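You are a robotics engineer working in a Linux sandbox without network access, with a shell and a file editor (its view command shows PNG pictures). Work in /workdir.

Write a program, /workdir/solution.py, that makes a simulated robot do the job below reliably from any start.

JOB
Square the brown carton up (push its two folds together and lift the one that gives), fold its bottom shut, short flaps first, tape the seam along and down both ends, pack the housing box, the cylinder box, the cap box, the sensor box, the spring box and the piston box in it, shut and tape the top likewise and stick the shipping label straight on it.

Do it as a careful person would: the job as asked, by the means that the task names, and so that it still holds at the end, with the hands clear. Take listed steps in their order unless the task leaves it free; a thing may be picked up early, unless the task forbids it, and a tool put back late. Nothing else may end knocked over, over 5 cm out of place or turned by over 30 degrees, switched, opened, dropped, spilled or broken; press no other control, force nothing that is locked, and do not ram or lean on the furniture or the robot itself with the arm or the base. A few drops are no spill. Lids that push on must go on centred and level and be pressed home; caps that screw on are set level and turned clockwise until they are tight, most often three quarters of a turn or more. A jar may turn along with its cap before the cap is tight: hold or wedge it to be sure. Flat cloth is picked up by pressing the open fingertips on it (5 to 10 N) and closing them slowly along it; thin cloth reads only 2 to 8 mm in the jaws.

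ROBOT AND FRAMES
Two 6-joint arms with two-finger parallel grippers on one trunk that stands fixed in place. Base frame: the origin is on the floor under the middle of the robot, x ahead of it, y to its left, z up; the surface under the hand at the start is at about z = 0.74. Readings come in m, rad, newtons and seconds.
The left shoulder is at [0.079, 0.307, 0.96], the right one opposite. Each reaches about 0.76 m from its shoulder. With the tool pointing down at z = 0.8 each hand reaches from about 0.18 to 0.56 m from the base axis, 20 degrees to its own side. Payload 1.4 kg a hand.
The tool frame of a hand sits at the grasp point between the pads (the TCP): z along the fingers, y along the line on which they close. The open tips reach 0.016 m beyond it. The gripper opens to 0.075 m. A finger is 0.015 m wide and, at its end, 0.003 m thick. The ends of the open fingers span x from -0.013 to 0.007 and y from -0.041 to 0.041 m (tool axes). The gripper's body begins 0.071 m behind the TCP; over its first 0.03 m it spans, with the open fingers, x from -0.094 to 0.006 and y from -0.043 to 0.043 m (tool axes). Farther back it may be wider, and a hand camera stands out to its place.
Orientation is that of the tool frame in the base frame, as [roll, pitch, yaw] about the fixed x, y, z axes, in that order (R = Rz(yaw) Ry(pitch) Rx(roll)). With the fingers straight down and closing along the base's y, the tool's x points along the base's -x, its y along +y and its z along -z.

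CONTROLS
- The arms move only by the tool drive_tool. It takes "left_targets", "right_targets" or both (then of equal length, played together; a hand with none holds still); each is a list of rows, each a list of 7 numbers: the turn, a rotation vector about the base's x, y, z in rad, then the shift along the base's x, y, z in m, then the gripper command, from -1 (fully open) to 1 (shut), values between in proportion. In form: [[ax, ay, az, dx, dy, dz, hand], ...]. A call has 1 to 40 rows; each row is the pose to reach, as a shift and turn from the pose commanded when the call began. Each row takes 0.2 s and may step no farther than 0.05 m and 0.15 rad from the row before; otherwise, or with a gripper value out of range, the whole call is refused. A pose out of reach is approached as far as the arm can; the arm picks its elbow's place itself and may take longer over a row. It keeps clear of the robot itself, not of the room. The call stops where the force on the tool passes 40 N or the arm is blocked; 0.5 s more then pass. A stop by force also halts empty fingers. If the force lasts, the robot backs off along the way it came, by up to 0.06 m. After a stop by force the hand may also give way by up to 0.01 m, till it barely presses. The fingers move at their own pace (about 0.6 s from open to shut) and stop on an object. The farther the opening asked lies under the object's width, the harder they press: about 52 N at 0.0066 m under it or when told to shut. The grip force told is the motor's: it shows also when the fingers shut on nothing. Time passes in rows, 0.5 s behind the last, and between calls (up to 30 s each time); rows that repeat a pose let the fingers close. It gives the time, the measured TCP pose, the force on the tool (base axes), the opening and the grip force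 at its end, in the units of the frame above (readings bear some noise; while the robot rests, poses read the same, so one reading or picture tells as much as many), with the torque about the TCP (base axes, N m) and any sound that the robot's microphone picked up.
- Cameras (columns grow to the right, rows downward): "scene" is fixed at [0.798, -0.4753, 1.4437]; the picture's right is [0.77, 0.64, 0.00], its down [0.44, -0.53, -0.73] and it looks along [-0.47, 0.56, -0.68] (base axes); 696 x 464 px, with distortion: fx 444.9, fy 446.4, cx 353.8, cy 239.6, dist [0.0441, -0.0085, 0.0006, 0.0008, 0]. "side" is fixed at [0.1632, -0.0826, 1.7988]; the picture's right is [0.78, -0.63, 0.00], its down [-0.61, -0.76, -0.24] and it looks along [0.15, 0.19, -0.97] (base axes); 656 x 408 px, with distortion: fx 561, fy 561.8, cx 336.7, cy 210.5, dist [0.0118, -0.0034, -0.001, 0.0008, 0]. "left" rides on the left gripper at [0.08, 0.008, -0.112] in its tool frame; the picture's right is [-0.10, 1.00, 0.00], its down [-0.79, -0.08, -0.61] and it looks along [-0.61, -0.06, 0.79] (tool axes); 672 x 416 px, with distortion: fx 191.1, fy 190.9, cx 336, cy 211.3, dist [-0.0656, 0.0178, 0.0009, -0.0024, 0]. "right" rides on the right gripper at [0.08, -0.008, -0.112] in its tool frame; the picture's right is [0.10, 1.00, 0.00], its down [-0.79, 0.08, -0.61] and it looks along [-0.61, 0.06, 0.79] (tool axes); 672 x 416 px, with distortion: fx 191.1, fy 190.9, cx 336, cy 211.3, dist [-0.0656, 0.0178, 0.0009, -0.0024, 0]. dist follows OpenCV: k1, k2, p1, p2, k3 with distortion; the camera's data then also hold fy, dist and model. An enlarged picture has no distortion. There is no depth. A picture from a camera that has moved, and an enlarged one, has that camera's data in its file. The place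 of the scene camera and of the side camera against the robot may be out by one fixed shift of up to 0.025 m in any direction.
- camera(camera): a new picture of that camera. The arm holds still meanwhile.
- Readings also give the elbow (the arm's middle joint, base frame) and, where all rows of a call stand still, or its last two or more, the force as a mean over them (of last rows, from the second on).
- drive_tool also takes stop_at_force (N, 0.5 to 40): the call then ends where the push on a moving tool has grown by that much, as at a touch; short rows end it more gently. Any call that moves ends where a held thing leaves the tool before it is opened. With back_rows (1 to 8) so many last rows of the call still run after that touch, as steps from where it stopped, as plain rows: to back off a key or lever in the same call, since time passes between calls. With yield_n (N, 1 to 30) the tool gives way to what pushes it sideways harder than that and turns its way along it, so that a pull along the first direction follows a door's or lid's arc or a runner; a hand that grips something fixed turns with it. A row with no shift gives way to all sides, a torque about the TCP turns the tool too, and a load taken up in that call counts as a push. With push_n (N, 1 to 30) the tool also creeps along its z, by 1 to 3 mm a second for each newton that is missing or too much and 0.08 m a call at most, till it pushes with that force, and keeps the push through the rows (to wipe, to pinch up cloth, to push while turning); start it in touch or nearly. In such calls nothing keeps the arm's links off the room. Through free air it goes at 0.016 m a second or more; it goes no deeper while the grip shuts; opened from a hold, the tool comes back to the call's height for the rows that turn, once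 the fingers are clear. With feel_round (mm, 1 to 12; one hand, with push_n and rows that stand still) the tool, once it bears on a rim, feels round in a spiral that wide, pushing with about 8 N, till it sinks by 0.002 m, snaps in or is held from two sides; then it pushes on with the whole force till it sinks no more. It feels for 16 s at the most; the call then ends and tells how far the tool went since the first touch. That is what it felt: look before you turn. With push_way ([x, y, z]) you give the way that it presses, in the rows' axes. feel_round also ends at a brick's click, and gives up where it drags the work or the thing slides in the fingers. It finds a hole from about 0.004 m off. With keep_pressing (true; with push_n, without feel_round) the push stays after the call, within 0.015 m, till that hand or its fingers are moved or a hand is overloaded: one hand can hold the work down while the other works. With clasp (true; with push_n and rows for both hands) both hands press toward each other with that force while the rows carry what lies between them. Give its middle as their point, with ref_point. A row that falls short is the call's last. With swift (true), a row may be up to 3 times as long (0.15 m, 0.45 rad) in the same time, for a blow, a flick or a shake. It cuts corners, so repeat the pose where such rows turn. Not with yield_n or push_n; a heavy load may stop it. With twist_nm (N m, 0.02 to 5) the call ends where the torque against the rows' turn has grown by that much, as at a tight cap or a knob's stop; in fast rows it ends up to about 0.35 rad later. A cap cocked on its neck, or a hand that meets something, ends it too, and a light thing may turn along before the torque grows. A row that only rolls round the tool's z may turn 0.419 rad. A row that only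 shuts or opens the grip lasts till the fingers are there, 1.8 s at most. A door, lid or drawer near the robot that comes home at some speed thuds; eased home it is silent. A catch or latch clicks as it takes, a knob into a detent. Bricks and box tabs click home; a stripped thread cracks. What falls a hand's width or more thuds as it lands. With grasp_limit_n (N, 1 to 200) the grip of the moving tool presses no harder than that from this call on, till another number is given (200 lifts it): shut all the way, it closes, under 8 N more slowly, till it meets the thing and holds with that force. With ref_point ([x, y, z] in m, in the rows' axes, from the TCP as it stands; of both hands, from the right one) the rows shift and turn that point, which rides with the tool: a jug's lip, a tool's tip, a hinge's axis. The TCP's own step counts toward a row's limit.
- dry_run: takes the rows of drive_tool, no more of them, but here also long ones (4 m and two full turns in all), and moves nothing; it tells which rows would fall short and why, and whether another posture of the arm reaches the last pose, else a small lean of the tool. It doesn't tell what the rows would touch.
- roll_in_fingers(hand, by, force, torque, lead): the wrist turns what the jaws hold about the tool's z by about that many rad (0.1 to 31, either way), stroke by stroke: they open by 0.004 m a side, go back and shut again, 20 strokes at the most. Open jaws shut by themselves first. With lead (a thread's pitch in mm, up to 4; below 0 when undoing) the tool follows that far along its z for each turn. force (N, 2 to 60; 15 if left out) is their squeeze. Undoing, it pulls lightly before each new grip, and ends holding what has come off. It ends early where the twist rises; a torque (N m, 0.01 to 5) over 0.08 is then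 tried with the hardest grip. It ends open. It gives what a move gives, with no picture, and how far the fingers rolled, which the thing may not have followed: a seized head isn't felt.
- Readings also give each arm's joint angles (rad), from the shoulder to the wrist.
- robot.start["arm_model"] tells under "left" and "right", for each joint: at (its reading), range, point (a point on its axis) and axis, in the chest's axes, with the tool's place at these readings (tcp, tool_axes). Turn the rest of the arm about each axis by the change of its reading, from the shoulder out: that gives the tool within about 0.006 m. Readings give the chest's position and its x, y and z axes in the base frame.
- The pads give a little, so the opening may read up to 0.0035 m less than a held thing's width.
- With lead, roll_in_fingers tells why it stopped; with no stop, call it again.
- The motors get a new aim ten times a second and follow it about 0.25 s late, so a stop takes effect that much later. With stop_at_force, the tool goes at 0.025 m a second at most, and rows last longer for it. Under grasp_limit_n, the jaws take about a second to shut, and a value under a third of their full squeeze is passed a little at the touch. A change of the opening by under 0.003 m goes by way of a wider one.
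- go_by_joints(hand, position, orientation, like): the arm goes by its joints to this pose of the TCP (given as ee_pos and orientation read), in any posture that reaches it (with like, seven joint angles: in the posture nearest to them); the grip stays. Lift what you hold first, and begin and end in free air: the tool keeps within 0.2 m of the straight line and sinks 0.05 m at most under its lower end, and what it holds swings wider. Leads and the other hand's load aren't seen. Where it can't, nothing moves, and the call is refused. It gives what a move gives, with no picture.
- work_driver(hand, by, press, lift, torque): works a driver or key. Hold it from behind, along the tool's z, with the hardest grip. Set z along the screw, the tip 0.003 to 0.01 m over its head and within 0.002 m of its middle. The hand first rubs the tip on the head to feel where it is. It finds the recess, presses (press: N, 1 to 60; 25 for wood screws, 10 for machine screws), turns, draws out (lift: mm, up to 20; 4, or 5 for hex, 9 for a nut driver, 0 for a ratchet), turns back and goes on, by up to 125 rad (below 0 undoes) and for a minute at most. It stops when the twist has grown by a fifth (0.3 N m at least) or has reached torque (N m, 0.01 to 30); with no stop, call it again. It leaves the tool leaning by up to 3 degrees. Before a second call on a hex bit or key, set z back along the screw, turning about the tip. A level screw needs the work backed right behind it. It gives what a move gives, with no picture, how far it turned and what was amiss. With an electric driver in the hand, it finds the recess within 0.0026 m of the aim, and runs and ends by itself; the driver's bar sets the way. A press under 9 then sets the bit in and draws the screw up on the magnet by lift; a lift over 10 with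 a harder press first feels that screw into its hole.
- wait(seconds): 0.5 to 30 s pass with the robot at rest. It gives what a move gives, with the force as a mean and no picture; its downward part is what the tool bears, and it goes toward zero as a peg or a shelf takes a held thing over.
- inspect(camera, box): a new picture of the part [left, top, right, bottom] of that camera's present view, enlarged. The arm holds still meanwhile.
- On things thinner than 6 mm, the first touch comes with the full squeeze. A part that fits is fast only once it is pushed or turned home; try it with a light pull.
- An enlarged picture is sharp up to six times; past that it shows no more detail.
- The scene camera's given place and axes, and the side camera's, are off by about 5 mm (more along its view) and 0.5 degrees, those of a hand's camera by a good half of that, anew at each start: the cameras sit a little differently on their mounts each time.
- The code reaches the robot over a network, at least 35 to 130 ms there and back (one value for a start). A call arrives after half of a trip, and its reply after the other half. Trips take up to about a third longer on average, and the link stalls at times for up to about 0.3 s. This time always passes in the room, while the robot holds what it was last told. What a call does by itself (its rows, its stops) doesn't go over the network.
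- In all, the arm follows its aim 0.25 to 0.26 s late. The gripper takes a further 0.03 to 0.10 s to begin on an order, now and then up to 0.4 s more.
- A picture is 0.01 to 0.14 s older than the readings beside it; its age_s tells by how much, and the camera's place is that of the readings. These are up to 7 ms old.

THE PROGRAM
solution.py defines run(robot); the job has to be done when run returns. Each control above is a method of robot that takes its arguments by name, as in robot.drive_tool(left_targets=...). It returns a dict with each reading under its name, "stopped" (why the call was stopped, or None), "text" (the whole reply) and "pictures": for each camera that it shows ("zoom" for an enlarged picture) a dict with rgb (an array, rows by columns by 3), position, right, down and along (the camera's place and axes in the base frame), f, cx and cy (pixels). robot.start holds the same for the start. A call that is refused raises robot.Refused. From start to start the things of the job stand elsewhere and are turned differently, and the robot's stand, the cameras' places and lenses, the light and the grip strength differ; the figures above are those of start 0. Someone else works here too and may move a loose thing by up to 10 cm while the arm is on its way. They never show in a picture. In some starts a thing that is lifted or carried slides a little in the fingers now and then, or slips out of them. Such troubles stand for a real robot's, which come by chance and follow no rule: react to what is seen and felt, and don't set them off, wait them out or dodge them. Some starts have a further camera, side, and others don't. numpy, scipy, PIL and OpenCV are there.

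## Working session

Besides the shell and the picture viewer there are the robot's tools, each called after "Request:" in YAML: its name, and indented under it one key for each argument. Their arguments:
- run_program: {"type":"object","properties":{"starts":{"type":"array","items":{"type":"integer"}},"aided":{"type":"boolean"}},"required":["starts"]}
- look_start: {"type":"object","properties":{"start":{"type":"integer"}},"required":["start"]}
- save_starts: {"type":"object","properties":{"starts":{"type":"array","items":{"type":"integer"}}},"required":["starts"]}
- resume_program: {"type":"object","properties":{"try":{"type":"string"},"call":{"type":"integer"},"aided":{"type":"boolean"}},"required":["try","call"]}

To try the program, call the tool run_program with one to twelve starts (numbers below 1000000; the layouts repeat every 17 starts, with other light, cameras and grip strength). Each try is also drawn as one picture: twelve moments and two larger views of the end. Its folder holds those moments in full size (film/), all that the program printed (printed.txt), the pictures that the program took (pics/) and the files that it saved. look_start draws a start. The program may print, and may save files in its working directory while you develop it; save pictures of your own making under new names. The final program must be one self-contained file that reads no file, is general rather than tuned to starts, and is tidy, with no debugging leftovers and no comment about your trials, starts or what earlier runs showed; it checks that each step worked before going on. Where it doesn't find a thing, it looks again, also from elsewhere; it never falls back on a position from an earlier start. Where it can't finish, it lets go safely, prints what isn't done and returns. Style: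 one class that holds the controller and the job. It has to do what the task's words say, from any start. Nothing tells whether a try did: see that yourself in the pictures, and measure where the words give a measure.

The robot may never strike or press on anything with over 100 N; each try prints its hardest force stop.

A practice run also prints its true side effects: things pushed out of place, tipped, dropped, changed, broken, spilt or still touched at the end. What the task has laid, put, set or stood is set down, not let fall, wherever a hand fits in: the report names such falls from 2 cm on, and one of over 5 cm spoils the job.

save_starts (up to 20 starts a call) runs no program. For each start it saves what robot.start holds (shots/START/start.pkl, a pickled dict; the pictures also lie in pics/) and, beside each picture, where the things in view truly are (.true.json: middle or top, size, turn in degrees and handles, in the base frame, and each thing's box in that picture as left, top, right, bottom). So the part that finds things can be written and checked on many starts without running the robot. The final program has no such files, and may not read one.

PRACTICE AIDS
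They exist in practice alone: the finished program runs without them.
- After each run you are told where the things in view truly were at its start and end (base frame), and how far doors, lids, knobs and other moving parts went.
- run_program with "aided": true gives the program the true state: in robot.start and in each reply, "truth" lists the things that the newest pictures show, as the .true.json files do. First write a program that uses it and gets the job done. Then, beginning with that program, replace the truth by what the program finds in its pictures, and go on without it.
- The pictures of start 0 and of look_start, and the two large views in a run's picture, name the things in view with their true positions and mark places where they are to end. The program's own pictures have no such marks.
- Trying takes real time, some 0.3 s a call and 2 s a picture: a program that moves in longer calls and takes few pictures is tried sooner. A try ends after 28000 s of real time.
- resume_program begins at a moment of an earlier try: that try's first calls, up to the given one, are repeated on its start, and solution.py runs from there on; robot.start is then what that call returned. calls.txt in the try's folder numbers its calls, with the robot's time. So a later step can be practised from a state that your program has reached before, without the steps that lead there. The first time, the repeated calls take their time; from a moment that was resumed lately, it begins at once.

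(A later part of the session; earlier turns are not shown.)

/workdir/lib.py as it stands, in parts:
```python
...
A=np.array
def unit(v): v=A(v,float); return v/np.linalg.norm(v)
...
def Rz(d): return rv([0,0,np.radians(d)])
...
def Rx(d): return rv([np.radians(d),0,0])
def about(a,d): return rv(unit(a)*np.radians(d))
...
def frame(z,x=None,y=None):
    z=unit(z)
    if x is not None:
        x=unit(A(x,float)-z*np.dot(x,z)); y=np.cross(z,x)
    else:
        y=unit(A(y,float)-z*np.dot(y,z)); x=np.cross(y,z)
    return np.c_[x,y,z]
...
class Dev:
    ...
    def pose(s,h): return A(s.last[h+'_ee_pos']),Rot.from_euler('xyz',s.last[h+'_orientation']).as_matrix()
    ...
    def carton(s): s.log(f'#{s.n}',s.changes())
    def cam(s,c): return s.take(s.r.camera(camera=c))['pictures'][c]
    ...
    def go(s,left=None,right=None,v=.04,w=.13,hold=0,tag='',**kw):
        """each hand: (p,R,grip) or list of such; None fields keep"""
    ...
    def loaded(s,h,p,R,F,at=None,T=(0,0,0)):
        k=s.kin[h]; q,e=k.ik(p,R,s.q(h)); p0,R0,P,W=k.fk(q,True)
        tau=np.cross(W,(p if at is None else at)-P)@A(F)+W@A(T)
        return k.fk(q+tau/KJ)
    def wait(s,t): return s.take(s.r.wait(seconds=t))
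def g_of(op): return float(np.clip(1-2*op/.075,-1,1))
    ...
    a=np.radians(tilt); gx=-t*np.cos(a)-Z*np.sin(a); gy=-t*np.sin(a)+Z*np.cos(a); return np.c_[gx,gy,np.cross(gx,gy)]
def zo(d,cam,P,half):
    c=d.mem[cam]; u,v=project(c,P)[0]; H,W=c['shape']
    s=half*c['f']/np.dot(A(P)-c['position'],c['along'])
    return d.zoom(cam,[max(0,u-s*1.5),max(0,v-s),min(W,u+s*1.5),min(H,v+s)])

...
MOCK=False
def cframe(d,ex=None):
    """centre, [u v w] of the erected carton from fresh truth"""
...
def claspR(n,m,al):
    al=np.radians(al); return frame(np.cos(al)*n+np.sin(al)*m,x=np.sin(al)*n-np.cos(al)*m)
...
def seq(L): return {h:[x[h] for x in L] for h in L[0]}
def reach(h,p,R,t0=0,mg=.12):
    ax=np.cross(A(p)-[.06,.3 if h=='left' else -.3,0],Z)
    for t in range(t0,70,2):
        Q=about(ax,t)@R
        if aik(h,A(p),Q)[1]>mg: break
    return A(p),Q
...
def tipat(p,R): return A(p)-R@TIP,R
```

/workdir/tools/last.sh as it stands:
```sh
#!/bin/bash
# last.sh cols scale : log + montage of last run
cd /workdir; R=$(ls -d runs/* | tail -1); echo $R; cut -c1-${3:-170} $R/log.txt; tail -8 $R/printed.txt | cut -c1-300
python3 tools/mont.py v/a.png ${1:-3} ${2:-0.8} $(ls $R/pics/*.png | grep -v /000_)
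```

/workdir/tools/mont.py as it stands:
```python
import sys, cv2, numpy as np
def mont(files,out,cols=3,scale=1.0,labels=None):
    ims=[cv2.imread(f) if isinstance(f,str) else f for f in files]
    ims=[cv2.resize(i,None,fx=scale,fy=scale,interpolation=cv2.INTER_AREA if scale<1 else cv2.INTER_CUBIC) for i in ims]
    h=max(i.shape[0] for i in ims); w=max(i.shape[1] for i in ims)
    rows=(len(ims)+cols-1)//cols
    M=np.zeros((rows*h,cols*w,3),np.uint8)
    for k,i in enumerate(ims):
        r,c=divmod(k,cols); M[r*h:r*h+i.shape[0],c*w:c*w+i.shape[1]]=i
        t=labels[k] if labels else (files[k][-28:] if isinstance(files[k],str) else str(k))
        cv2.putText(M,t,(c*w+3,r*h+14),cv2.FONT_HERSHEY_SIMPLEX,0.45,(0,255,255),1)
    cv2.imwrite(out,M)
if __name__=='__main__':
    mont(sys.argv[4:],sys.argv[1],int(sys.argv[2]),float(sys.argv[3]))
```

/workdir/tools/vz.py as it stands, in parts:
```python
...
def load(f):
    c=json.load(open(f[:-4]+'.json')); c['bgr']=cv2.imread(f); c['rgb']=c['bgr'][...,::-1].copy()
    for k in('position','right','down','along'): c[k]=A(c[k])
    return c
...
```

Request:
resume_program:
  try: "015_start10"
  call: 62
  aided: true

```text
start 10: the program ran to its end; ended at 136 s after 19 calls; force stops 0; side effects: none; picture: runs/017_start10/film.png
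truly, at the start (base frame, m): brown carton middle [0.342, 0.166, 0.742], turned -91.0 degrees; housing box middle [0.381, 0.54, 0.763], turned -89.0 degrees; brown carton inside top [0.303, 0.167, 0.818], turned -91.0 degrees; cylinder box middle [0.379, 0.41, 0.765], turned -94.0 degrees; cap box middle [0.301, 0.542, 0.766], turned -92.0 degrees; sensor box middle [0.299, 0.412, 0.761], turned -88.0 degrees; spring box middle [0.228, 0.543, 0.762], turned -87.0 degrees; piston box middle [0.226, 0.413, 0.763], turned -93.0 degrees; shipping label middle [0.48, -0.303, 0.815], turned -110.0 degrees; brown carton back bottom flap middle [0.255, 0.018, 0.751], turned to 0.0 degrees (shut 90.0, open 0.0); brown carton back wall middle [0.339, 0.016, 0.751], turned to 178.0 degrees (shut 90.0, open 0.0); brown carton front bottom flap middle [0.259, 0.168, 0.742], turned to 0.1 degrees (shut 90.0, open 0.0); brown carton back top flap middle [0.423, 0.014, 0.751], turned to 0.0 degrees (shut 90.0, open 0.0); brown carton left bottom flap middle [0.263, 0.203, 0.748], turned to 0.0 degrees (shut 90.0, open 0.0); brown carton left wall middle [0.343, 0.201, 0.748], turned to 2.0 degrees (shut 90.0, open 0.0); brown carton front top flap middle [0.426, 0.164, 0.742], turned to 0.1 degrees (shut 90.0, open 0.0)
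truly, at the end (base frame, m): brown carton middle [0.418, -0.043, 0.861], turned -50.0 degrees; housing box middle [0.381, 0.541, 0.763], turned -89.0 degrees; brown carton inside top [0.476, 0.006, 0.901], turned -50.0 degrees; cylinder box middle [0.379, 0.415, 0.765], turned -93.0 degrees; cap box middle [0.301, 0.542, 0.766], turned -92.0 degrees; sensor box middle [0.299, 0.412, 0.761], turned -88.0 degrees; spring box middle [0.228, 0.544, 0.762], turned -87.0 degrees; piston box middle [0.226, 0.414, 0.763], turned -93.0 degrees; shipping label middle [0.48, -0.303, 0.815], turned -110.0 degrees; brown carton left bottom flap middle [0.402, 0.094, 0.941], turned to 4.7 degrees (shut 90.0, open 0.0); brown carton left wall middle [0.4, 0.096, 0.861], turned to 94.8 degrees (shut 90.0, open 0.0); brown carton back bottom flap middle [0.526, 0.065, 0.945], turned to 0.4 degrees (shut 90.0, open 0.0); brown carton left top flap middle [0.4, 0.096, 0.782], turned to 1.1 degrees (shut 90.0, open 0.0); brown carton front bottom flap middle [0.418, -0.044, 0.945], turned to -0.2 degrees (shut 90.0, open 0.0); brown carton back wall middle [0.526, 0.065, 0.861], turned to 85.2 degrees (shut 90.0, open 0.0); red tape gun middle [0.306, -0.344, 0.769], turned -74.0 degrees
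truly, parts that move: brown carton back bottom flap turns from 90 (shut) to 0 (open) degrees: 0 at the start, 0 to 0.5 on the way, 0.4 at the end; brown carton back wall turns from 90 (shut) to 0 (open) degrees: 178 at the start, 52.2 to 178 on the way, 85.2 at the end; brown carton front bottom flap turns from 90 (shut) to 0 (open) degrees: 0.1 at the start, -0.2 to 0.2 on the way, -0.2 at the end; brown carton back top flap turns from 90 (shut) to 0 (open) degrees: 0 at the start, 0 to 1 on the way, 0.9 at the end; brown carton left bottom flap turns from 90 (shut) to 0 (open) degrees: 0 at the start, -0.9 to 17 on the way, 4.7 at the end; brown carton left wall turns from 90 (shut) to 0 (open) degrees: 2 at the start, 2 to 127.8 on the way, 94.8 at the end; brown carton front top flap turns from 90 (shut) to 0 (open) degrees: 0.1 at the start, 0.1 to 1.3 on the way, 0.6 at the end; brown carton left top flap turns from 90 (shut) to 0 (open) degrees: 1.2 at the start, 1.1 to 1.2 on the way, 1.1 at the end
```

```bash
cd /workdir; tools/last.sh 2 0.9 230
```

```text
runs/017_start10
#63  L[296 305 968] e[-4 5 -12] F[-2 0 0] R[331 -150 1029] e[1 0 -1] F[4 2 1] carton[371 104 861]y-135t90 kw=90.8 lbf=0.9 rw=89.2
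  cframe 8 [424 49 861] u [-0.71 -0.70 0.00] w [-0.00 -0.00 -1.00]
#65 pinch R[346 -31 966] e[1 -1 2] F[0 0 0] op2.5 carton[379 109 862]y-136t90 kw=93.2 rbf=-1.8 rw=86.8
#66  R[443 -50 976] e[-9 -4 4] F[-9 -5 -3] op2.5 carton[328 9 858]y-49t76 kw=94.2 rbf=3 rw=85.8
#67  R[448 -47 972] e[-3 -1 7] F[-2 -2 0] carton[363 40 861]y-50t90 lw=85.9 rbf=1.2 rw=85.9
#68  R[304 -248 979] e[4 2 -1] F[4 1 2] kw=94.1 ltf=1.1
  cframe 7 [424 84 861] u [0.61 -0.79 -0.00] w [-0.00 -0.00 -1.00]
#70  L[328 208 956] e[-4 6 -13] F[2 -2 -2] 
#71 to30 L[360 164 961] e[-7 6 -12] F[-2 1 0] carton[378 21 861]y-50t90 kw=94.2 ftf=0.6 lbf=2.2 lw=85.8
#72 back L[344 186 964] e[-4 3 -13] F[2 -1 1] lbf=1.4
#73 to60 L[373 145 944] e[-9 7 -10] F[-2 1 0] carton[395 0 861]y-50t90 lbf=3.6
#74 back L[349 178 967] e[-5 3 -11] F[2 -1 1] carton[395 0 861]y-49t90 lbf=1.4
#75 to90 L[387 134 922] e[-3 5 -4] F[0 2 3] carton[407 -22 861]y-50t90 ktf=1 kw=88.6 lbf=7.8 lw=91.4
#76 back L[356 169 964] e[-4 3 -13] F[2 -1 0] carton[406 -23 861]y-50t90 kw=89 lbf=1.4 lw=91
#77 to115 L[395 130 906] e[7 -1 7] F[-2 1 5] carton[414 -31 861]y-50t90 kw=84.8 lbf=14.5 lw=95.2
#78 back L[360 165 963] e[-4 3 -12] F[0 -1 1] carton[414 -35 861]y-49t90 kw=85.3 lbf=1.3 lw=94.7
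#79 to135 L[394 134 889] e[12 -4 9] F[0 0 7] carton[414 -36 861]y-49t90 ktf=0.9 kw=85.1 lbf=17 lw=94.9
#80 back L[366 158 960] e[-3 4 -12] F[0 0 0] carton[418 -43 861]y-50t90 kw=85.2 lbf=4.7 lw=94.8
  cframe 7 [474 12 861] u [0.68 -0.73 0.00] w [0.00 0.00 -1.00]
```

View /workdir/v/a.png

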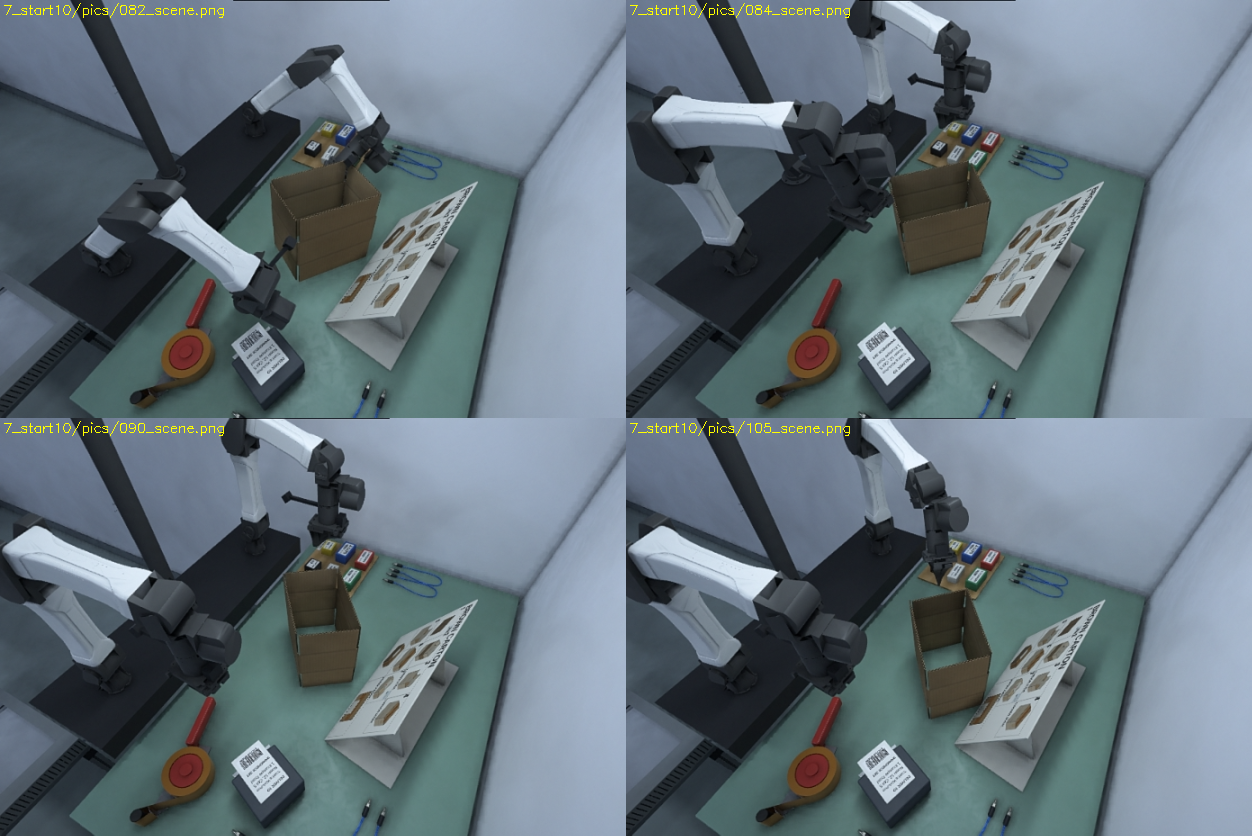

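```bash
cd /workdir; cat > solution.py <<'E'
import sys; sys.path.insert(0,'/workdir')
from lib import *
def run(robot):
    d=Dev(robot,(17,69)); d.cmd['left']=d.pose('left')
    c,C=cframe(d); u=Rz(-50)[:,0]; v=np.cross(Z,u)
    RL=frame(u*np.sin(.55)-Z*np.cos(.55),x=-u)
    def P(t):
        o={}; r=np.interp(t,[30,110],[.06,.04]); t=np.radians(t)
        for h,s in(('left',u),('right',-u)):
            p=c-.11*s+.042*Z+r*(np.sin(t)*s+np.cos(t)*Z)+.006*(np.sin(t)*Z-np.cos(t)*s)
            o[h]=tipat(p,RL) if h=='left' else tipat(p,reach(h,p+.016*Z,frame(-Z,x=-v),mg=.08)[1])
        return o
    o=P(-35); d.go(left=o['left'],right=[(o['right'][0]+.05*u,o['right'][1]),o['right']])
    t0=-30
    for tm in(30,60,90,115,140):
        d.go(**seq([P(t) for t in list(range(t0,tm,10))+[tm]]),hold=2,v=.02,tag=f'to{tm}')
        if tm>=90: d.cam('scene')
        t0=tm//3-15
        d.go(**seq([P(t) for t in range(tm,t0,-10)]),hold=2,v=.02,tag='back')
    d.cam('scene'); cframe(d,(c,C))
E
python3 tools/mock.py 17 69
```

```text
mock done
```

Request:
resume_program:
  try: "017_start10"
  call: 69
  aided: true

```text
start 10: the program ran to its end; ended at 138 s after 15 calls; force stops 0; side effects: pk carton left bottom is still touched; pk carton back bottom is still touched; pk carton right bottom is still touched; picture: runs/018_start10/film.png
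truly, at the start (base frame, m): brown carton middle [0.342, 0.166, 0.742], turned -91.0 degrees; housing box middle [0.381, 0.54, 0.763], turned -89.0 degrees; brown carton inside top [0.303, 0.167, 0.818], turned -91.0 degrees; cylinder box middle [0.379, 0.41, 0.765], turned -94.0 degrees; cap box middle [0.301, 0.542, 0.766], turned -92.0 degrees; sensor box middle [0.299, 0.412, 0.761], turned -88.0 degrees; spring box middle [0.228, 0.543, 0.762], turned -87.0 degrees; piston box middle [0.226, 0.413, 0.763], turned -93.0 degrees; shipping label middle [0.48, -0.303, 0.815], turned -110.0 degrees; brown carton back bottom flap middle [0.255, 0.018, 0.751], turned to 0.0 degrees (shut 90.0, open 0.0); brown carton back wall middle [0.339, 0.016, 0.751], turned to 178.0 degrees (shut 90.0, open 0.0); brown carton front bottom flap middle [0.259, 0.168, 0.742], turned to 0.1 degrees (shut 90.0, open 0.0); brown carton back top flap middle [0.423, 0.014, 0.751], turned to 0.0 degrees (shut 90.0, open 0.0); brown carton left bottom flap middle [0.263, 0.203, 0.748], turned to 0.0 degrees (shut 90.0, open 0.0); brown carton left wall middle [0.343, 0.201, 0.748], turned to 2.0 degrees (shut 90.0, open 0.0); brown carton front top flap middle [0.426, 0.164, 0.742], turned to 0.1 degrees (shut 90.0, open 0.0)
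truly, at the end (base frame, m): brown carton middle [0.305, 0.086, 0.878], turned -24.0 degrees; housing box middle [0.381, 0.541, 0.763], turned -89.0 degrees; brown carton inside top [0.336, 0.149, 0.927], turned -24.0 degrees; cylinder box middle [0.379, 0.415, 0.765], turned -93.0 degrees; cap box middle [0.301, 0.542, 0.766], turned -92.0 degrees; sensor box middle [0.299, 0.412, 0.761], turned -88.0 degrees; spring box middle [0.228, 0.544, 0.762], turned -87.0 degrees; piston box middle [0.226, 0.414, 0.763], turned -93.0 degrees; shipping label middle [0.48, -0.303, 0.815], turned -110.0 degrees; brown carton right bottom flap middle [0.477, 0.052, 0.957], turned to 2.8 degrees (shut 90.0, open 0.0); brown carton left bottom flap middle [0.277, 0.139, 0.965], turned to 7.6 degrees (shut 90.0, open 0.0); brown carton right wall middle [0.479, 0.061, 0.877], turned to 40.3 degrees (shut 90.0, open 0.0); brown carton back bottom flap middle [0.457, 0.137, 0.967], turned to -30.6 degrees (shut 90.0, open 0.0); brown carton front bottom flap middle [0.303, 0.071, 0.96], turned to -4.2 degrees (shut 90.0, open 0.0); brown carton left wall middle [0.277, 0.155, 0.887], turned to 40.3 degrees (shut 90.0, open 0.0); brown carton back wall middle [0.451, 0.13, 0.886], turned to 139.7 degrees (shut 90.0, open 0.0)
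truly, parts that move: brown carton back bottom flap turns from 90 (shut) to 0 (open) degrees: 0 at the start, -30.6 to 0.4 on the way, -30.6 at the end; brown carton back wall turns from 90 (shut) to 0 (open) degrees: 178 at the start, 90.8 to 178 on the way, 139.7 at the end; brown carton front bottom flap turns from 90 (shut) to 0 (open) degrees: 0.1 at the start, -10.3 to 0.2 on the way, -4.2 at the end; brown carton back top flap turns from 90 (shut) to 0 (open) degrees: 0 at the start, 0 to 0 on the way, 0 at the end; brown carton left bottom flap turns from 90 (shut) to 0 (open) degrees: 0 at the start, -0.9 to 12.1 on the way, 7.6 at the end; brown carton left wall turns from 90 (shut) to 0 (open) degrees: 2 at the start, 2 to 93.2 on the way, 40.3 at the end; brown carton front top flap turns from 90 (shut) to 0 (open) degrees: 0.1 at the start, 0.1 to 1.3 on the way, 1.3 at the end; brown carton right wall turns from 90 (shut) to 0 (open) degrees: 93.2 at the start, 23.8 to 93.2 on the way, 40.3 at the end
```

```bash
cd /workdir; tools/last.sh 2 0.8 230
```

```text
runs/018_start10
  cframe 7 [424 84 861] u [0.61 -0.79 -0.00] w [-0.00 -0.00 -1.00]
#70  L[322 206 963] e[-1 1 0] F[-3 2 -2] R[512 -35 959] e[-1 -1 -4] F[-3 -1 -2] rbf=1.2 rw=85.9
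#71 to30 L[354 167 968] e[-9 12 -4] F[-4 3 -1] R[486 -3 976] e[12 -17 4] F[0 -6 -2] carton[355 39 863]y-48t90 kw=103 lbf=11.6 lw=77.1 rbf=12.2 rw=77.1
#72 back L[341 180 976] e[-3 0 -1] F[0 0 1] R[492 -11 974] e[0 -2 -4] F[-1 0 -1] carton[348 44 861]y-46t90 kw=104 lbf=2 lw=75.8 rbf=1.7 rw=75.8
#73 to60 L[364 154 952] e[-11 12 4] F[-3 5 6] R[485 13 972] e[23 -15 23] F[2 -4 4] carton[327 38 861]y-30t90 kbf=-5.7 kw=128 fbf=-5.6 lbf=12.1 lw=52.2 rbf=12.1 rw=52.2
#74 back L[351 171 977] e[0 0 0] F[2 0 0] R[486 0 974] e[0 1 -3] F[-1 -1 -1] carton[321 38 864]y-30t89 kbf=-1.4 kw=123 fbf=-1.4 lbf=2.4 lw=57 rbf=1.5 rw=57
#75 to90 L[384 141 949] e[7 1 26] F[-3 3 10] R[473 24 942] e[12 -6 18] F[0 -2 3] carton[318 93 862]y-29t90 kbf=-14.9 kw=151 fbf=-7.3 lbf=9.5 lw=28.7 rbf=10.1 rw=28.7
#77 back L[357 164 974] e[-1 1 -1] F[1 -1 1] R[478 6 971] e[-1 0 -5] F[1 1 -1] carton[307 66 864]y-32t81 kbf=-16.2 kw=125 fbf=-2.7 lbf=8.3 lw=55.3 rbf=1.5 rw=55.3
#78 to115 L[387 140 938] e[14 -5 33] F[-2 2 13] R[474 24 926] e[9 -2 19] F[0 -1 4] carton[317 107 861]y-30t90 kbf=-19.8 kw=156 fbf=-8.8 lbf=10.5 lw=24.3 rbf=12.8 rw=24.3
#80 back L[358 162 968] e[-3 2 -6] F[0 0 -2] R[474 10 970] e[-2 -1 -5] F[2 2 2] carton[300 67 873]y-29t82 kbf=-23 kw=128 fbf=-2.1 lbf=6.8 lw=52.3 rbf=1.6 rw=52.3
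#81 to140 L[382 144 928] e[15 -8 37] F[-5 4 15] R[479 23 915] e[7 3 23] F[0 0 6] carton[309 111 863]y-29t91 kbf=-27.2 kw=156 fbf=-10.3 lbf=12.1 lw=23.8 rbf=12.3 rw=23.8
#83 back L[365 155 958] e[-4 6 -7] F[0 0 -2] R[466 18 960] e[-2 -2 -5] F[1 0 -1] carton[305 86 878]y-24t82 kbf=-30.6 kw=140 fbf=-4.2 lbf=7.6 lw=40.2 rbf=2.8 rw=40.2
  cframe 8 [378 108 882] u [0.77 -0.64 -0.08] w [0.02 0.14 -0.99]
```

View /workdir/v/a.png

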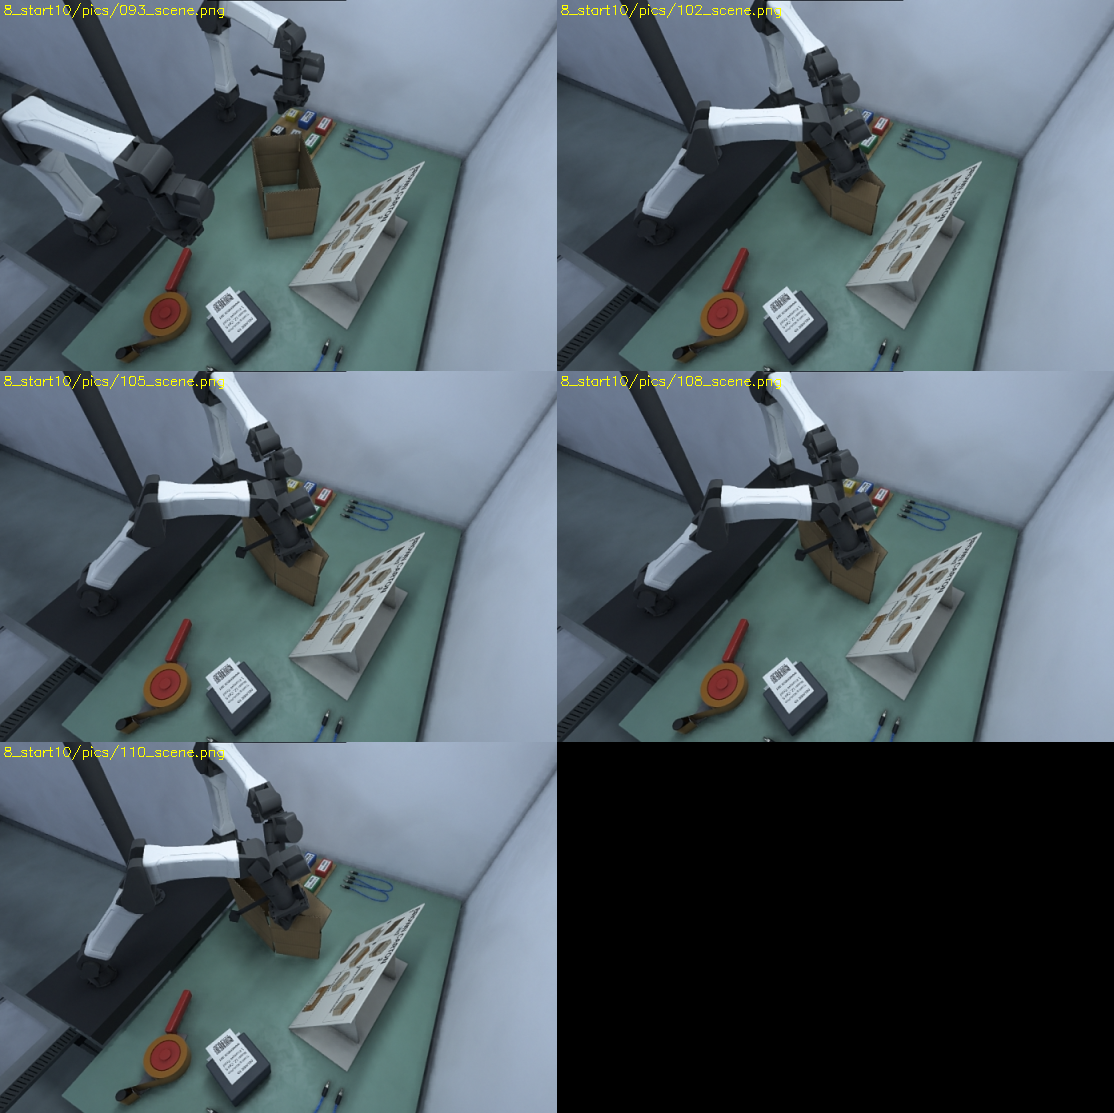

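```bash
cd /workdir
cat > solution.py <<'E'
import sys; sys.path.insert(0,'/workdir')
from lib import *
def run(robot):
    d=Dev(robot,(17,69)); d.cmd['left']=d.pose('left')
    c,C=cframe(d)
    def G(c,a,z,g):
        u=Rz(a)[:,0]; c=A([*c[:2],z])
        return dict(right=(c+.1117*u,about(u,30)@frame(-Z,y=-u),g),left=(c-.1117*u,about(u,10)@frame(-Z,y=-u),g))
    d.go(**seq([G(c,-51,1.012,0),G(c,-51,.965,0),G(c,-51,.965,1)]),v=.02,hold=3,tag='pinch')
    c1=A([.39,.02,0])
    d.go(**seq([G(c,-51,.97,1),G(c1,-72,.97,1),G(c1,-72,.965,1)]),v=.015)
    d.go(**G(c1,-72,.965,0),hold=3); d.go(**G(c1,-72,1.01,0))
    c,C=cframe(d,([.39,.02,.86],Rz(288)@Rx(180))); u=unit(C[:,0]*[1,1,0])
    def P(t):
        o={}; r=np.interp(t,[30,110],[.062,.04]); t=np.radians(t)
        for h,s in(('left',u),('right',-u)):
            p=c-.11*s+.042*Z+r*(np.sin(t)*s+np.cos(t)*Z)+.006*(np.sin(t)*Z-np.cos(t)*s)
            o[h]=(*tipat(p,claspR(s,-Z,52)),g_of(.05))
        return o
    o=P(-25); d.go(**{h:[(x[0]+.05*Z,*x[1:]),x] for h,x in o.items()},v=.02)
    for t in(10,20,30,40,50,60): d.go(**P(t),hold=1,v=.01,tag=f'to{t}')
    t0=60
    for tm in(60,90,115,140):
        d.go(**seq([P(t) for t in list(range(t0,tm,10))+[tm]]),hold=2,v=.02,tag=f'to{tm}')
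        if tm>=100: d.cam('scene')
        t0=tm//3-15
        d.go(**seq([P(t) for t in range(tm,t0,-10)]),hold=2,v=.02,tag='back')
    d.cam('scene'); cframe(d,(c,C))
E
python3 tools/mock.py 17 69
```

```text
#70 right row 16/23 margin 2 [34 49 29 72 88 -5]
#74 left row 15/18 margin 4 [1 -11 120 56 54 114]
#74 right row 13/18 margin -5 [9 41 51 93 60 67]
#75 left row 4/5 margin -5 [9 -7 127 40 57 123]
#76 left row 2/3 margin -7 [11 -6 127 38 57 125]
#77 left row 2/3 margin -9 [13 -5 127 36 58 127]
#78 left row 2/3 margin -11 [14 -3 127 33 59 129]
#79 left row 2/3 margin -12 [16 -2 128 30 59 130]
#80 left row 1/2 margin -13 [16 -1 129 28 59 131]
#81 left row 1/3 margin -13 [16 -1 129 28 59 131]
#82 left row 1/8 margin -13 [16 -1 129 28 59 131]
#83 left row 8/12 margin -13 [17 1 131 24 60 131]
#84 left row 2/10 margin -13 [17 1 132 23 60 131]
#85 left row 7/13 margin -13 [17 1 131 24 60 131]
#87 left row 5/12 margin -13 [17 1 131 24 60 131]
#88 left row 7/15 margin -13 [17 2 132 22 60 131]
#90 left row 7/13 margin -13 [17 1 132 23 60 131]
mock done
```

```bash
cd /workdir; sed -i 's/claspR(s,-Z,52)/about(u,5)@frame(.57*s-.82*Z,x=-s)/' solution.py; python3 tools/mock.py 17 69
```

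```text
#70 right row 16/23 margin 2 [34 49 29 72 88 -5]
#74 right row 13/16 margin 2 [17 30 60 86 55 -91]
mock done
```

Request:
resume_program:
  try: "017_start10"
  call: 69
  aided: true

```text
start 10: the program ran to its end; ended at 151 s after 22 calls; force stops 0; side effects: none; picture: runs/019_start10/film.png
truly, at the start (base frame, m): brown carton middle [0.342, 0.166, 0.742], turned -91.0 degrees; housing box middle [0.381, 0.54, 0.763], turned -89.0 degrees; brown carton inside top [0.303, 0.167, 0.818], turned -91.0 degrees; cylinder box middle [0.379, 0.41, 0.765], turned -94.0 degrees; cap box middle [0.301, 0.542, 0.766], turned -92.0 degrees; sensor box middle [0.299, 0.412, 0.761], turned -88.0 degrees; spring box middle [0.228, 0.543, 0.762], turned -87.0 degrees; piston box middle [0.226, 0.413, 0.763], turned -93.0 degrees; shipping label middle [0.48, -0.303, 0.815], turned -110.0 degrees; brown carton back bottom flap middle [0.255, 0.018, 0.751], turned to 0.0 degrees (shut 90.0, open 0.0); brown carton back wall middle [0.339, 0.016, 0.751], turned to 178.0 degrees (shut 90.0, open 0.0); brown carton front bottom flap middle [0.259, 0.168, 0.742], turned to 0.1 degrees (shut 90.0, open 0.0); brown carton back top flap middle [0.423, 0.014, 0.751], turned to 0.0 degrees (shut 90.0, open 0.0); brown carton left bottom flap middle [0.263, 0.203, 0.748], turned to 0.0 degrees (shut 90.0, open 0.0); brown carton left wall middle [0.343, 0.201, 0.748], turned to 2.0 degrees (shut 90.0, open 0.0); brown carton front top flap middle [0.426, 0.164, 0.742], turned to 0.1 degrees (shut 90.0, open 0.0)
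truly, at the end (base frame, m): brown carton middle [0.305, 0.008, 0.861], turned -72.0 degrees; housing box middle [0.381, 0.541, 0.763], turned -89.0 degrees; cylinder box middle [0.379, 0.415, 0.765], turned -93.0 degrees; cap box middle [0.301, 0.542, 0.766], turned -92.0 degrees; sensor box middle [0.299, 0.412, 0.761], turned -88.0 degrees; spring box middle [0.228, 0.544, 0.762], turned -87.0 degrees; piston box middle [0.226, 0.414, 0.763], turned -93.0 degrees; shipping label middle [0.48, -0.303, 0.815], turned -110.0 degrees; brown carton right bottom flap middle [0.405, -0.046, 0.923], turned to 58.7 degrees (shut 90.0, open 0.0); brown carton left bottom flap middle [0.353, 0.103, 0.923], turned to 59.2 degrees (shut 90.0, open 0.0); brown carton right wall middle [0.414, -0.078, 0.861], turned to 87.2 degrees (shut 90.0, open 0.0); brown carton left wall middle [0.345, 0.135, 0.861], turned to 87.2 degrees (shut 90.0, open 0.0); brown carton back bottom flap middle [0.453, 0.049, 0.945], turned to 0.3 degrees (shut 90.0, open 0.0); brown carton front bottom flap middle [0.305, 0.008, 0.945], turned to -0.2 degrees (shut 90.0, open 0.0); brown carton back wall middle [0.453, 0.049, 0.861], turned to 92.8 degrees (shut 90.0, open 0.0); brown carton right top flap middle [0.414, -0.078, 0.782], turned to -0.0 degrees (shut 90.0, open 0.0)
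truly, parts that move: brown carton back bottom flap turns from 90 (shut) to 0 (open) degrees: 0 at the start, 0 to 0.4 on the way, 0.3 at the end; brown carton back wall turns from 90 (shut) to 0 (open) degrees: 178 at the start, 90.4 to 178 on the way, 92.8 at the end; brown carton front bottom flap turns from 90 (shut) to 0 (open) degrees: 0.1 at the start, -0.2 to 0.1 on the way, -0.2 at the end; brown carton back top flap turns from 90 (shut) to 0 (open) degrees: 0 at the start, 0 to 0 on the way, 0 at the end; brown carton left bottom flap turns from 90 (shut) to 0 (open) degrees: 0 at the start, -0.9 to 112.2 on the way, 59.2 at the end; brown carton left wall turns from 90 (shut) to 0 (open) degrees: 2 at the start, 2 to 89.6 on the way, 87.2 at the end; brown carton front top flap turns from 90 (shut) to 0 (open) degrees: 0.1 at the start, 0.1 to 0.1 on the way, 0.1 at the end; brown carton left top flap turns from 90 (shut) to 0 (open) degrees: 1.1 at the start, 1.1 to 1.1 on the way, 1.1 at the end
```

```bash
cd /workdir; tools/last.sh 2 0.8 230
```

```text
runs/019_start10
  cframe 7 [424 84 861] u [0.61 -0.79 -0.00] w [-0.00 -0.00 -1.00]
#70 pinch L[351 171 967] e[-2 1 2] F[1 0 2] op2.8 R[494 -4 963] e[0 -1 -2] F[0 0 1] op2.9 carton[362 41 862]y-50t90 kw=92.4 lbf=0 lw=87.6 rw=87.6
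#71  L[352 130 967] e[-3 4 2] F[1 0 1] op2.4 R[421 -86 961] e[-3 0 -4] F[2 2 1] op2.5 carton[314 4 862]y-72t90 kw=90.4 lw=89.6 rw=89.6
#72  L[353 129 965] e[-2 2 0] F[1 -1 0] R[421 -86 961] e[-3 1 -4] F[0 0 0] carton[314 5 861]y-72t90 kw=90.8 lw=89.2 rw=89.2
#73  L[355 128 1010] e[-1 2 0] F[-5 4 -3] R[424 -85 1007] e[-1 2 -3] F[-3 -2 -2] 
  cframe 8 [387 28 861] u [0.30 -0.95 0.00] w [0.00 -0.00 -1.00]
#74  L[340 173 972] e[0 2 2] F[0 -1 2] R[429 -116 968] e[-2 0 -2] F[4 2 3] 
#75 to10 L[348 142 976] e[-3 6 -2] F[-1 3 -2] R[420 -89 972] e[0 -7 -6] F[0 -3 -2] carton[313 7 862]y-72t90 kw=92.1 lbf=5.6 lw=87.9 rbf=5.7 rw=87.9
#76 to20 L[348 137 972] e[-6 11 -5] F[-2 4 0] R[419 -84 972] e[2 -13 -5] F[1 -2 1] carton[313 7 861]y-72t90 kw=92.2 lbf=9.5 lw=87.8 rbf=9.9 rw=87.8
#77 to30 L[349 133 968] e[-9 17 -5] F[-2 6 1] R[420 -79 971] e[6 -18 -2] F[3 -3 3] lbf=14.9 rbf=14.4
#78 to40 L[352 123 964] e[-8 14 -1] F[-3 5 2] R[418 -72 967] e[6 -17 1] F[3 -4 4] lbf=26.1 rbf=23.6
#79 to50 L[354 116 960] e[-8 13 3] F[-1 4 3] R[416 -63 962] e[6 -14 5] F[4 -2 4] lbf=35.2 rbf=34.4
#80 to60 L[357 109 953] e[-6 9 5] F[-1 3 4] R[414 -55 955] e[6 -10 7] F[1 -3 4] carton[314 7 861]y-72t90 lbf=46.6 rbf=46.1
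#81 to60 L[357 108 953] e[-7 9 5] F[-2 4 4] R[414 -55 955] e[5 -10 7] F[2 -1 4] lbf=46.7
#82 back L[352 135 979] e[1 -1 1] F[2 -1 1] R[419 -83 977] e[-1 -1 -1] F[0 0 0] carton[312 7 861]y-72t90 kw=92.3 lbf=22.6 lw=87.7 rbf=22.3 rw=87.7
#83 to90 L[365 91 936] e[1 -7 13] F[-2 0 5] R[410 -36 940] e[2 7 18] F[-1 0 5] carton[313 8 861]y-72t90 lbf=76.6 rbf=71.7
#84 back L[353 125 975] e[-2 -1 -1] F[0 0 0] R[416 -71 976] e[-1 1 0] F[-2 0 -1] carton[310 8 861]y-73t90 kw=92.4 lbf=38.5 lw=87.6 rbf=35.3 rw=87.6
#85 to115 L[366 91 922] e[5 -13 18] F[0 -1 5] R[410 -37 922] e[0 13 18] F[0 2 5] carton[311 8 861]y-73t90 lbf=92.6 rbf=91.5
#87 back L[354 120 973] e[-2 -1 -2] F[0 0 0] R[415 -65 973] e[-1 2 -2] F[1 1 -1] carton[308 8 861]y-72t90 kw=92.6 lbf=47.8 lw=87.4 rbf=47.3 rw=87.4
#88 to140 L[370 98 907] e[11 -14 17] F[1 -2 4] R[414 -44 908] e[1 14 19] F[0 3 4] lbf=112 rbf=111
#90 back L[358 107 964] e[-2 -2 -2] F[0 -1 -1] R[411 -54 962] e[-1 1 -4] F[0 0 -1] carton[305 8 861]y-72t90 kw=92.8 lbf=59.2 lw=87.2 rbf=58.7 rw=87.2
  cframe 8 [379 29 861] u [0.30 -0.96 0.00] w [0.00 0.00 -1.00]
```

View /workdir/v/a.png

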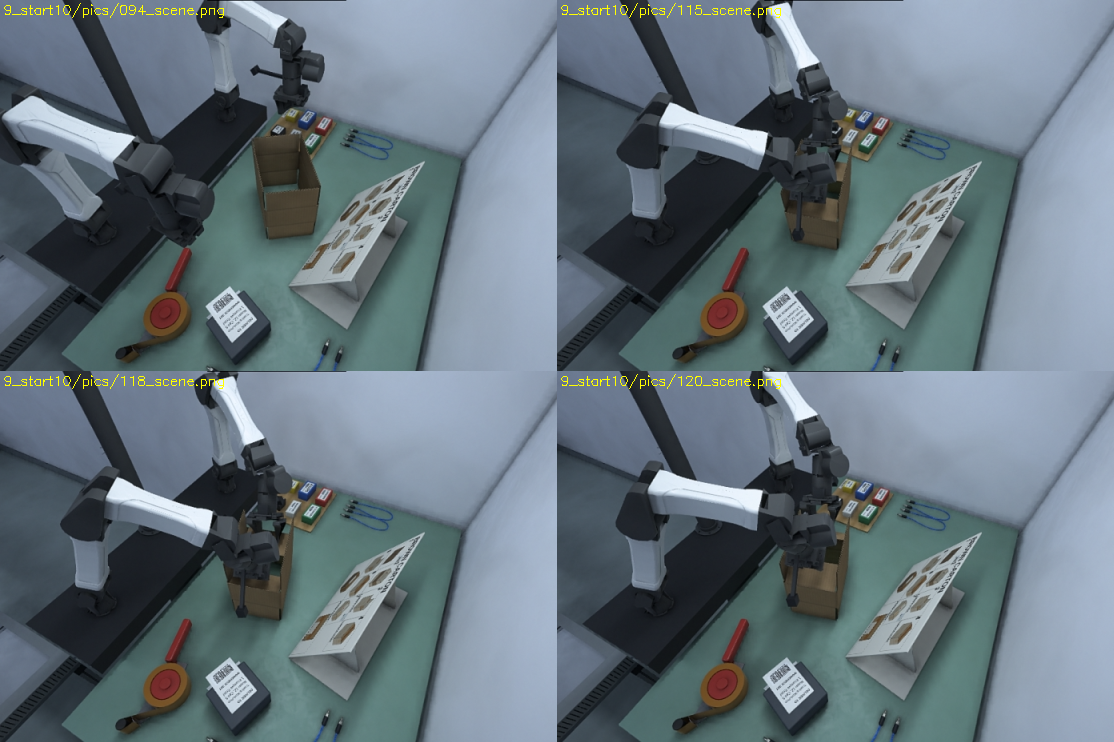

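```bash
cd /workdir
cat > solution.py <<'E'
import sys; sys.path.insert(0,'/workdir')
from lib import *
def run(robot):
    d=Dev(robot,(19,89))
    c,C=cframe(d); u=unit(C[:,0]*[1,1,0])
    def P(t,F=4):
        o={}; r=np.interp(t,[110,150],[.035,.05]); le=np.radians(np.interp(t,[110,150,175],[35,22,4])); t=np.radians(t)
        for h,s in(('left',u),('right',-u)):
            nr=np.sin(t)*Z-np.cos(t)*s
            p=c-.11*s+.042*Z+r*(np.sin(t)*s+np.cos(t)*Z)+.0035*nr
            R=frame(np.sin(le)*s-np.cos(le)*Z,x=-s)
            o[h]=(*d.loaded(h,p-R@A([.007,0,.016]),R,-F*nr,p),g_of(.05))
        return o
    for t in(120,130,140,150,160,170): d.go(**P(t),hold=1,v=.01,tag=f'to{t}')
    d.cam('side')
    d.go(**seq([P(t,0) for t in range(160,40,-10)]),hold=2,v=.02,tag='back')
    d.go(left=(d.pose('left')[0]+.06*Z-.08*u,),right=(d.pose('right')[0]+.06*Z+.08*u,))
    d.wait(20); d.carton()
    zo(d,'side',c+.05*Z,.14); zo(d,'scene',c+.05*Z,.12)
E
python3 - <<'E'
s=open('/workdir/lib.py').read()
s=s.replace("def zo(d,cam,P,half):\n","def zo(d,cam,P,half):\n    if cam not in d.mem:\n        import os; n=os.getcwd().split('start')[-1] if not MOCK else 10; f=f'/workdir/shots/{n}/pics/000_{cam}'; d.mem[cam]={**json.load(open(f+'.json')),'shape':cv2.imread(f+'.png').shape[:2]}\n")
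open('/workdir/lib.py','w').write(s)
E
python3 tools/mock.py 19 89
```

```text
#98 right row 3/3 margin -9 [18 36 45 97 52 -89]
mock done
```

Request:
resume_program:
  try: "019_start10"
  call: 89
  aided: true

```text
start 10: the program ran to its end; ended at 180 s after 12 calls; force stops 0; side effects: none; picture: runs/020_start10/film.png
truly, at the start (base frame, m): brown carton middle [0.342, 0.166, 0.742], turned -91.0 degrees; housing box middle [0.381, 0.54, 0.763], turned -89.0 degrees; brown carton inside top [0.303, 0.167, 0.818], turned -91.0 degrees; cylinder box middle [0.379, 0.41, 0.765], turned -94.0 degrees; cap box middle [0.301, 0.542, 0.766], turned -92.0 degrees; sensor box middle [0.299, 0.412, 0.761], turned -88.0 degrees; spring box middle [0.228, 0.543, 0.762], turned -87.0 degrees; piston box middle [0.226, 0.413, 0.763], turned -93.0 degrees; shipping label middle [0.48, -0.303, 0.815], turned -110.0 degrees; brown carton back bottom flap middle [0.255, 0.018, 0.751], turned to 0.0 degrees (shut 90.0, open 0.0); brown carton back wall middle [0.339, 0.016, 0.751], turned to 178.0 degrees (shut 90.0, open 0.0); brown carton front bottom flap middle [0.259, 0.168, 0.742], turned to 0.1 degrees (shut 90.0, open 0.0); brown carton back top flap middle [0.423, 0.014, 0.751], turned to 0.0 degrees (shut 90.0, open 0.0); brown carton left bottom flap middle [0.263, 0.203, 0.748], turned to 0.0 degrees (shut 90.0, open 0.0); brown carton left wall middle [0.343, 0.201, 0.748], turned to 2.0 degrees (shut 90.0, open 0.0); brown carton front top flap middle [0.426, 0.164, 0.742], turned to 0.1 degrees (shut 90.0, open 0.0)
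truly, at the end (base frame, m): brown carton middle [0.308, 0.008, 0.861], turned -72.0 degrees; housing box middle [0.381, 0.541, 0.763], turned -89.0 degrees; brown carton inside top [0.381, 0.032, 0.901], turned -72.0 degrees; cylinder box middle [0.379, 0.415, 0.765], turned -93.0 degrees; cap box middle [0.301, 0.542, 0.766], turned -92.0 degrees; sensor box middle [0.299, 0.412, 0.761], turned -88.0 degrees; spring box middle [0.228, 0.544, 0.762], turned -87.0 degrees; piston box middle [0.226, 0.414, 0.763], turned -93.0 degrees; shipping label middle [0.48, -0.303, 0.815], turned -110.0 degrees; brown carton right bottom flap middle [0.406, -0.041, 0.905], turned to 87.8 degrees (shut 90.0, open 0.0); brown carton left bottom flap middle [0.358, 0.098, 0.902], turned to 91.9 degrees (shut 90.0, open 0.0); brown carton right wall middle [0.416, -0.078, 0.861], turned to 87.4 degrees (shut 90.0, open 0.0); brown carton left wall middle [0.348, 0.135, 0.861], turned to 87.4 degrees (shut 90.0, open 0.0); brown carton front bottom flap middle [0.308, 0.008, 0.945], turned to -0.2 degrees (shut 90.0, open 0.0); brown carton back bottom flap middle [0.456, 0.049, 0.945], turned to 0.3 degrees (shut 90.0, open 0.0); brown carton left top flap middle [0.348, 0.134, 0.782], turned to 1.0 degrees (shut 90.0, open 0.0)
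truly, parts that move: brown carton back bottom flap turns from 90 (shut) to 0 (open) degrees: 0 at the start, 0 to 0.4 on the way, 0.3 at the end; brown carton back wall turns from 90 (shut) to 0 (open) degrees: 178 at the start, 90.4 to 178 on the way, 92.6 at the end; brown carton front bottom flap turns from 90 (shut) to 0 (open) degrees: 0.1 at the start, -0.2 to 0.1 on the way, -0.2 at the end; brown carton back top flap turns from 90 (shut) to 0 (open) degrees: 0 at the start, 0 to 0 on the way, 0 at the end; brown carton left bottom flap turns from 90 (shut) to 0 (open) degrees: 0 at the start, -0.9 to 171.2 on the way, 91.9 at the end; brown carton left wall turns from 90 (shut) to 0 (open) degrees: 2 at the start, 2 to 89.6 on the way, 87.4 at the end; brown carton front top flap turns from 90 (shut) to 0 (open) degrees: 0.1 at the start, 0.1 to 0.1 on the way, 0.1 at the end; brown carton left top flap turns from 90 (shut) to 0 (open) degrees: 1.1 at the start, 1 to 1.1 on the way, 1 at the end
```

```bash
cd /workdir; tools/last.sh 2 0.9 230
```

```text
runs/020_start10
  cframe 8 [382 29 861] u [0.29 -0.96 -0.00] w [-0.00 -0.00 -1.00]
#90 to120 L[361 103 906] e[16 -16 17] F[-2 0 3] R[406 -48 905] e[3 13 14] F[-2 1 3] lbf=117 rbf=116
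#91 to130 L[360 104 897] e[16 -17 15] F[-1 -1 2] R[406 -48 899] e[2 15 15] F[-2 1 3] lbf=128 rbf=122
#92 to140 L[358 106 887] e[15 -18 12] F[0 -2 2] R[406 -49 889] e[1 17 12] F[-1 2 2] lbf=141 ltf=1.1 rbf=134
#93 to150 L[357 110 879] e[14 -18 11] F[-1 -1 1] R[408 -52 881] e[1 18 11] F[-1 1 2] lbf=153 rbf=145
#94 to160 L[354 117 876] e[13 -18 8] F[-1 -1 0] R[410 -58 876] e[1 19 6] F[-4 0 1] lbf=164 ltf=1 rbf=155
#95 to170 L[354 121 874] e[13 -20 6] F[2 -4 0] R[412 -64 873] e[1 20 3] F[0 4 1] lbf=171 rbf=165
#97 back L[354 113 941] e[-2 0 -4] F[-1 0 0] R[407 -56 941] e[-1 1 -4] F[0 0 0] lbf=91.9 rbf=87.8
#98  L[329 189 999] e[-2 -1 -2] F[0 -2 0] R[430 -133 1001] e[-1 0 0] F[5 2 3] 
#99 
```

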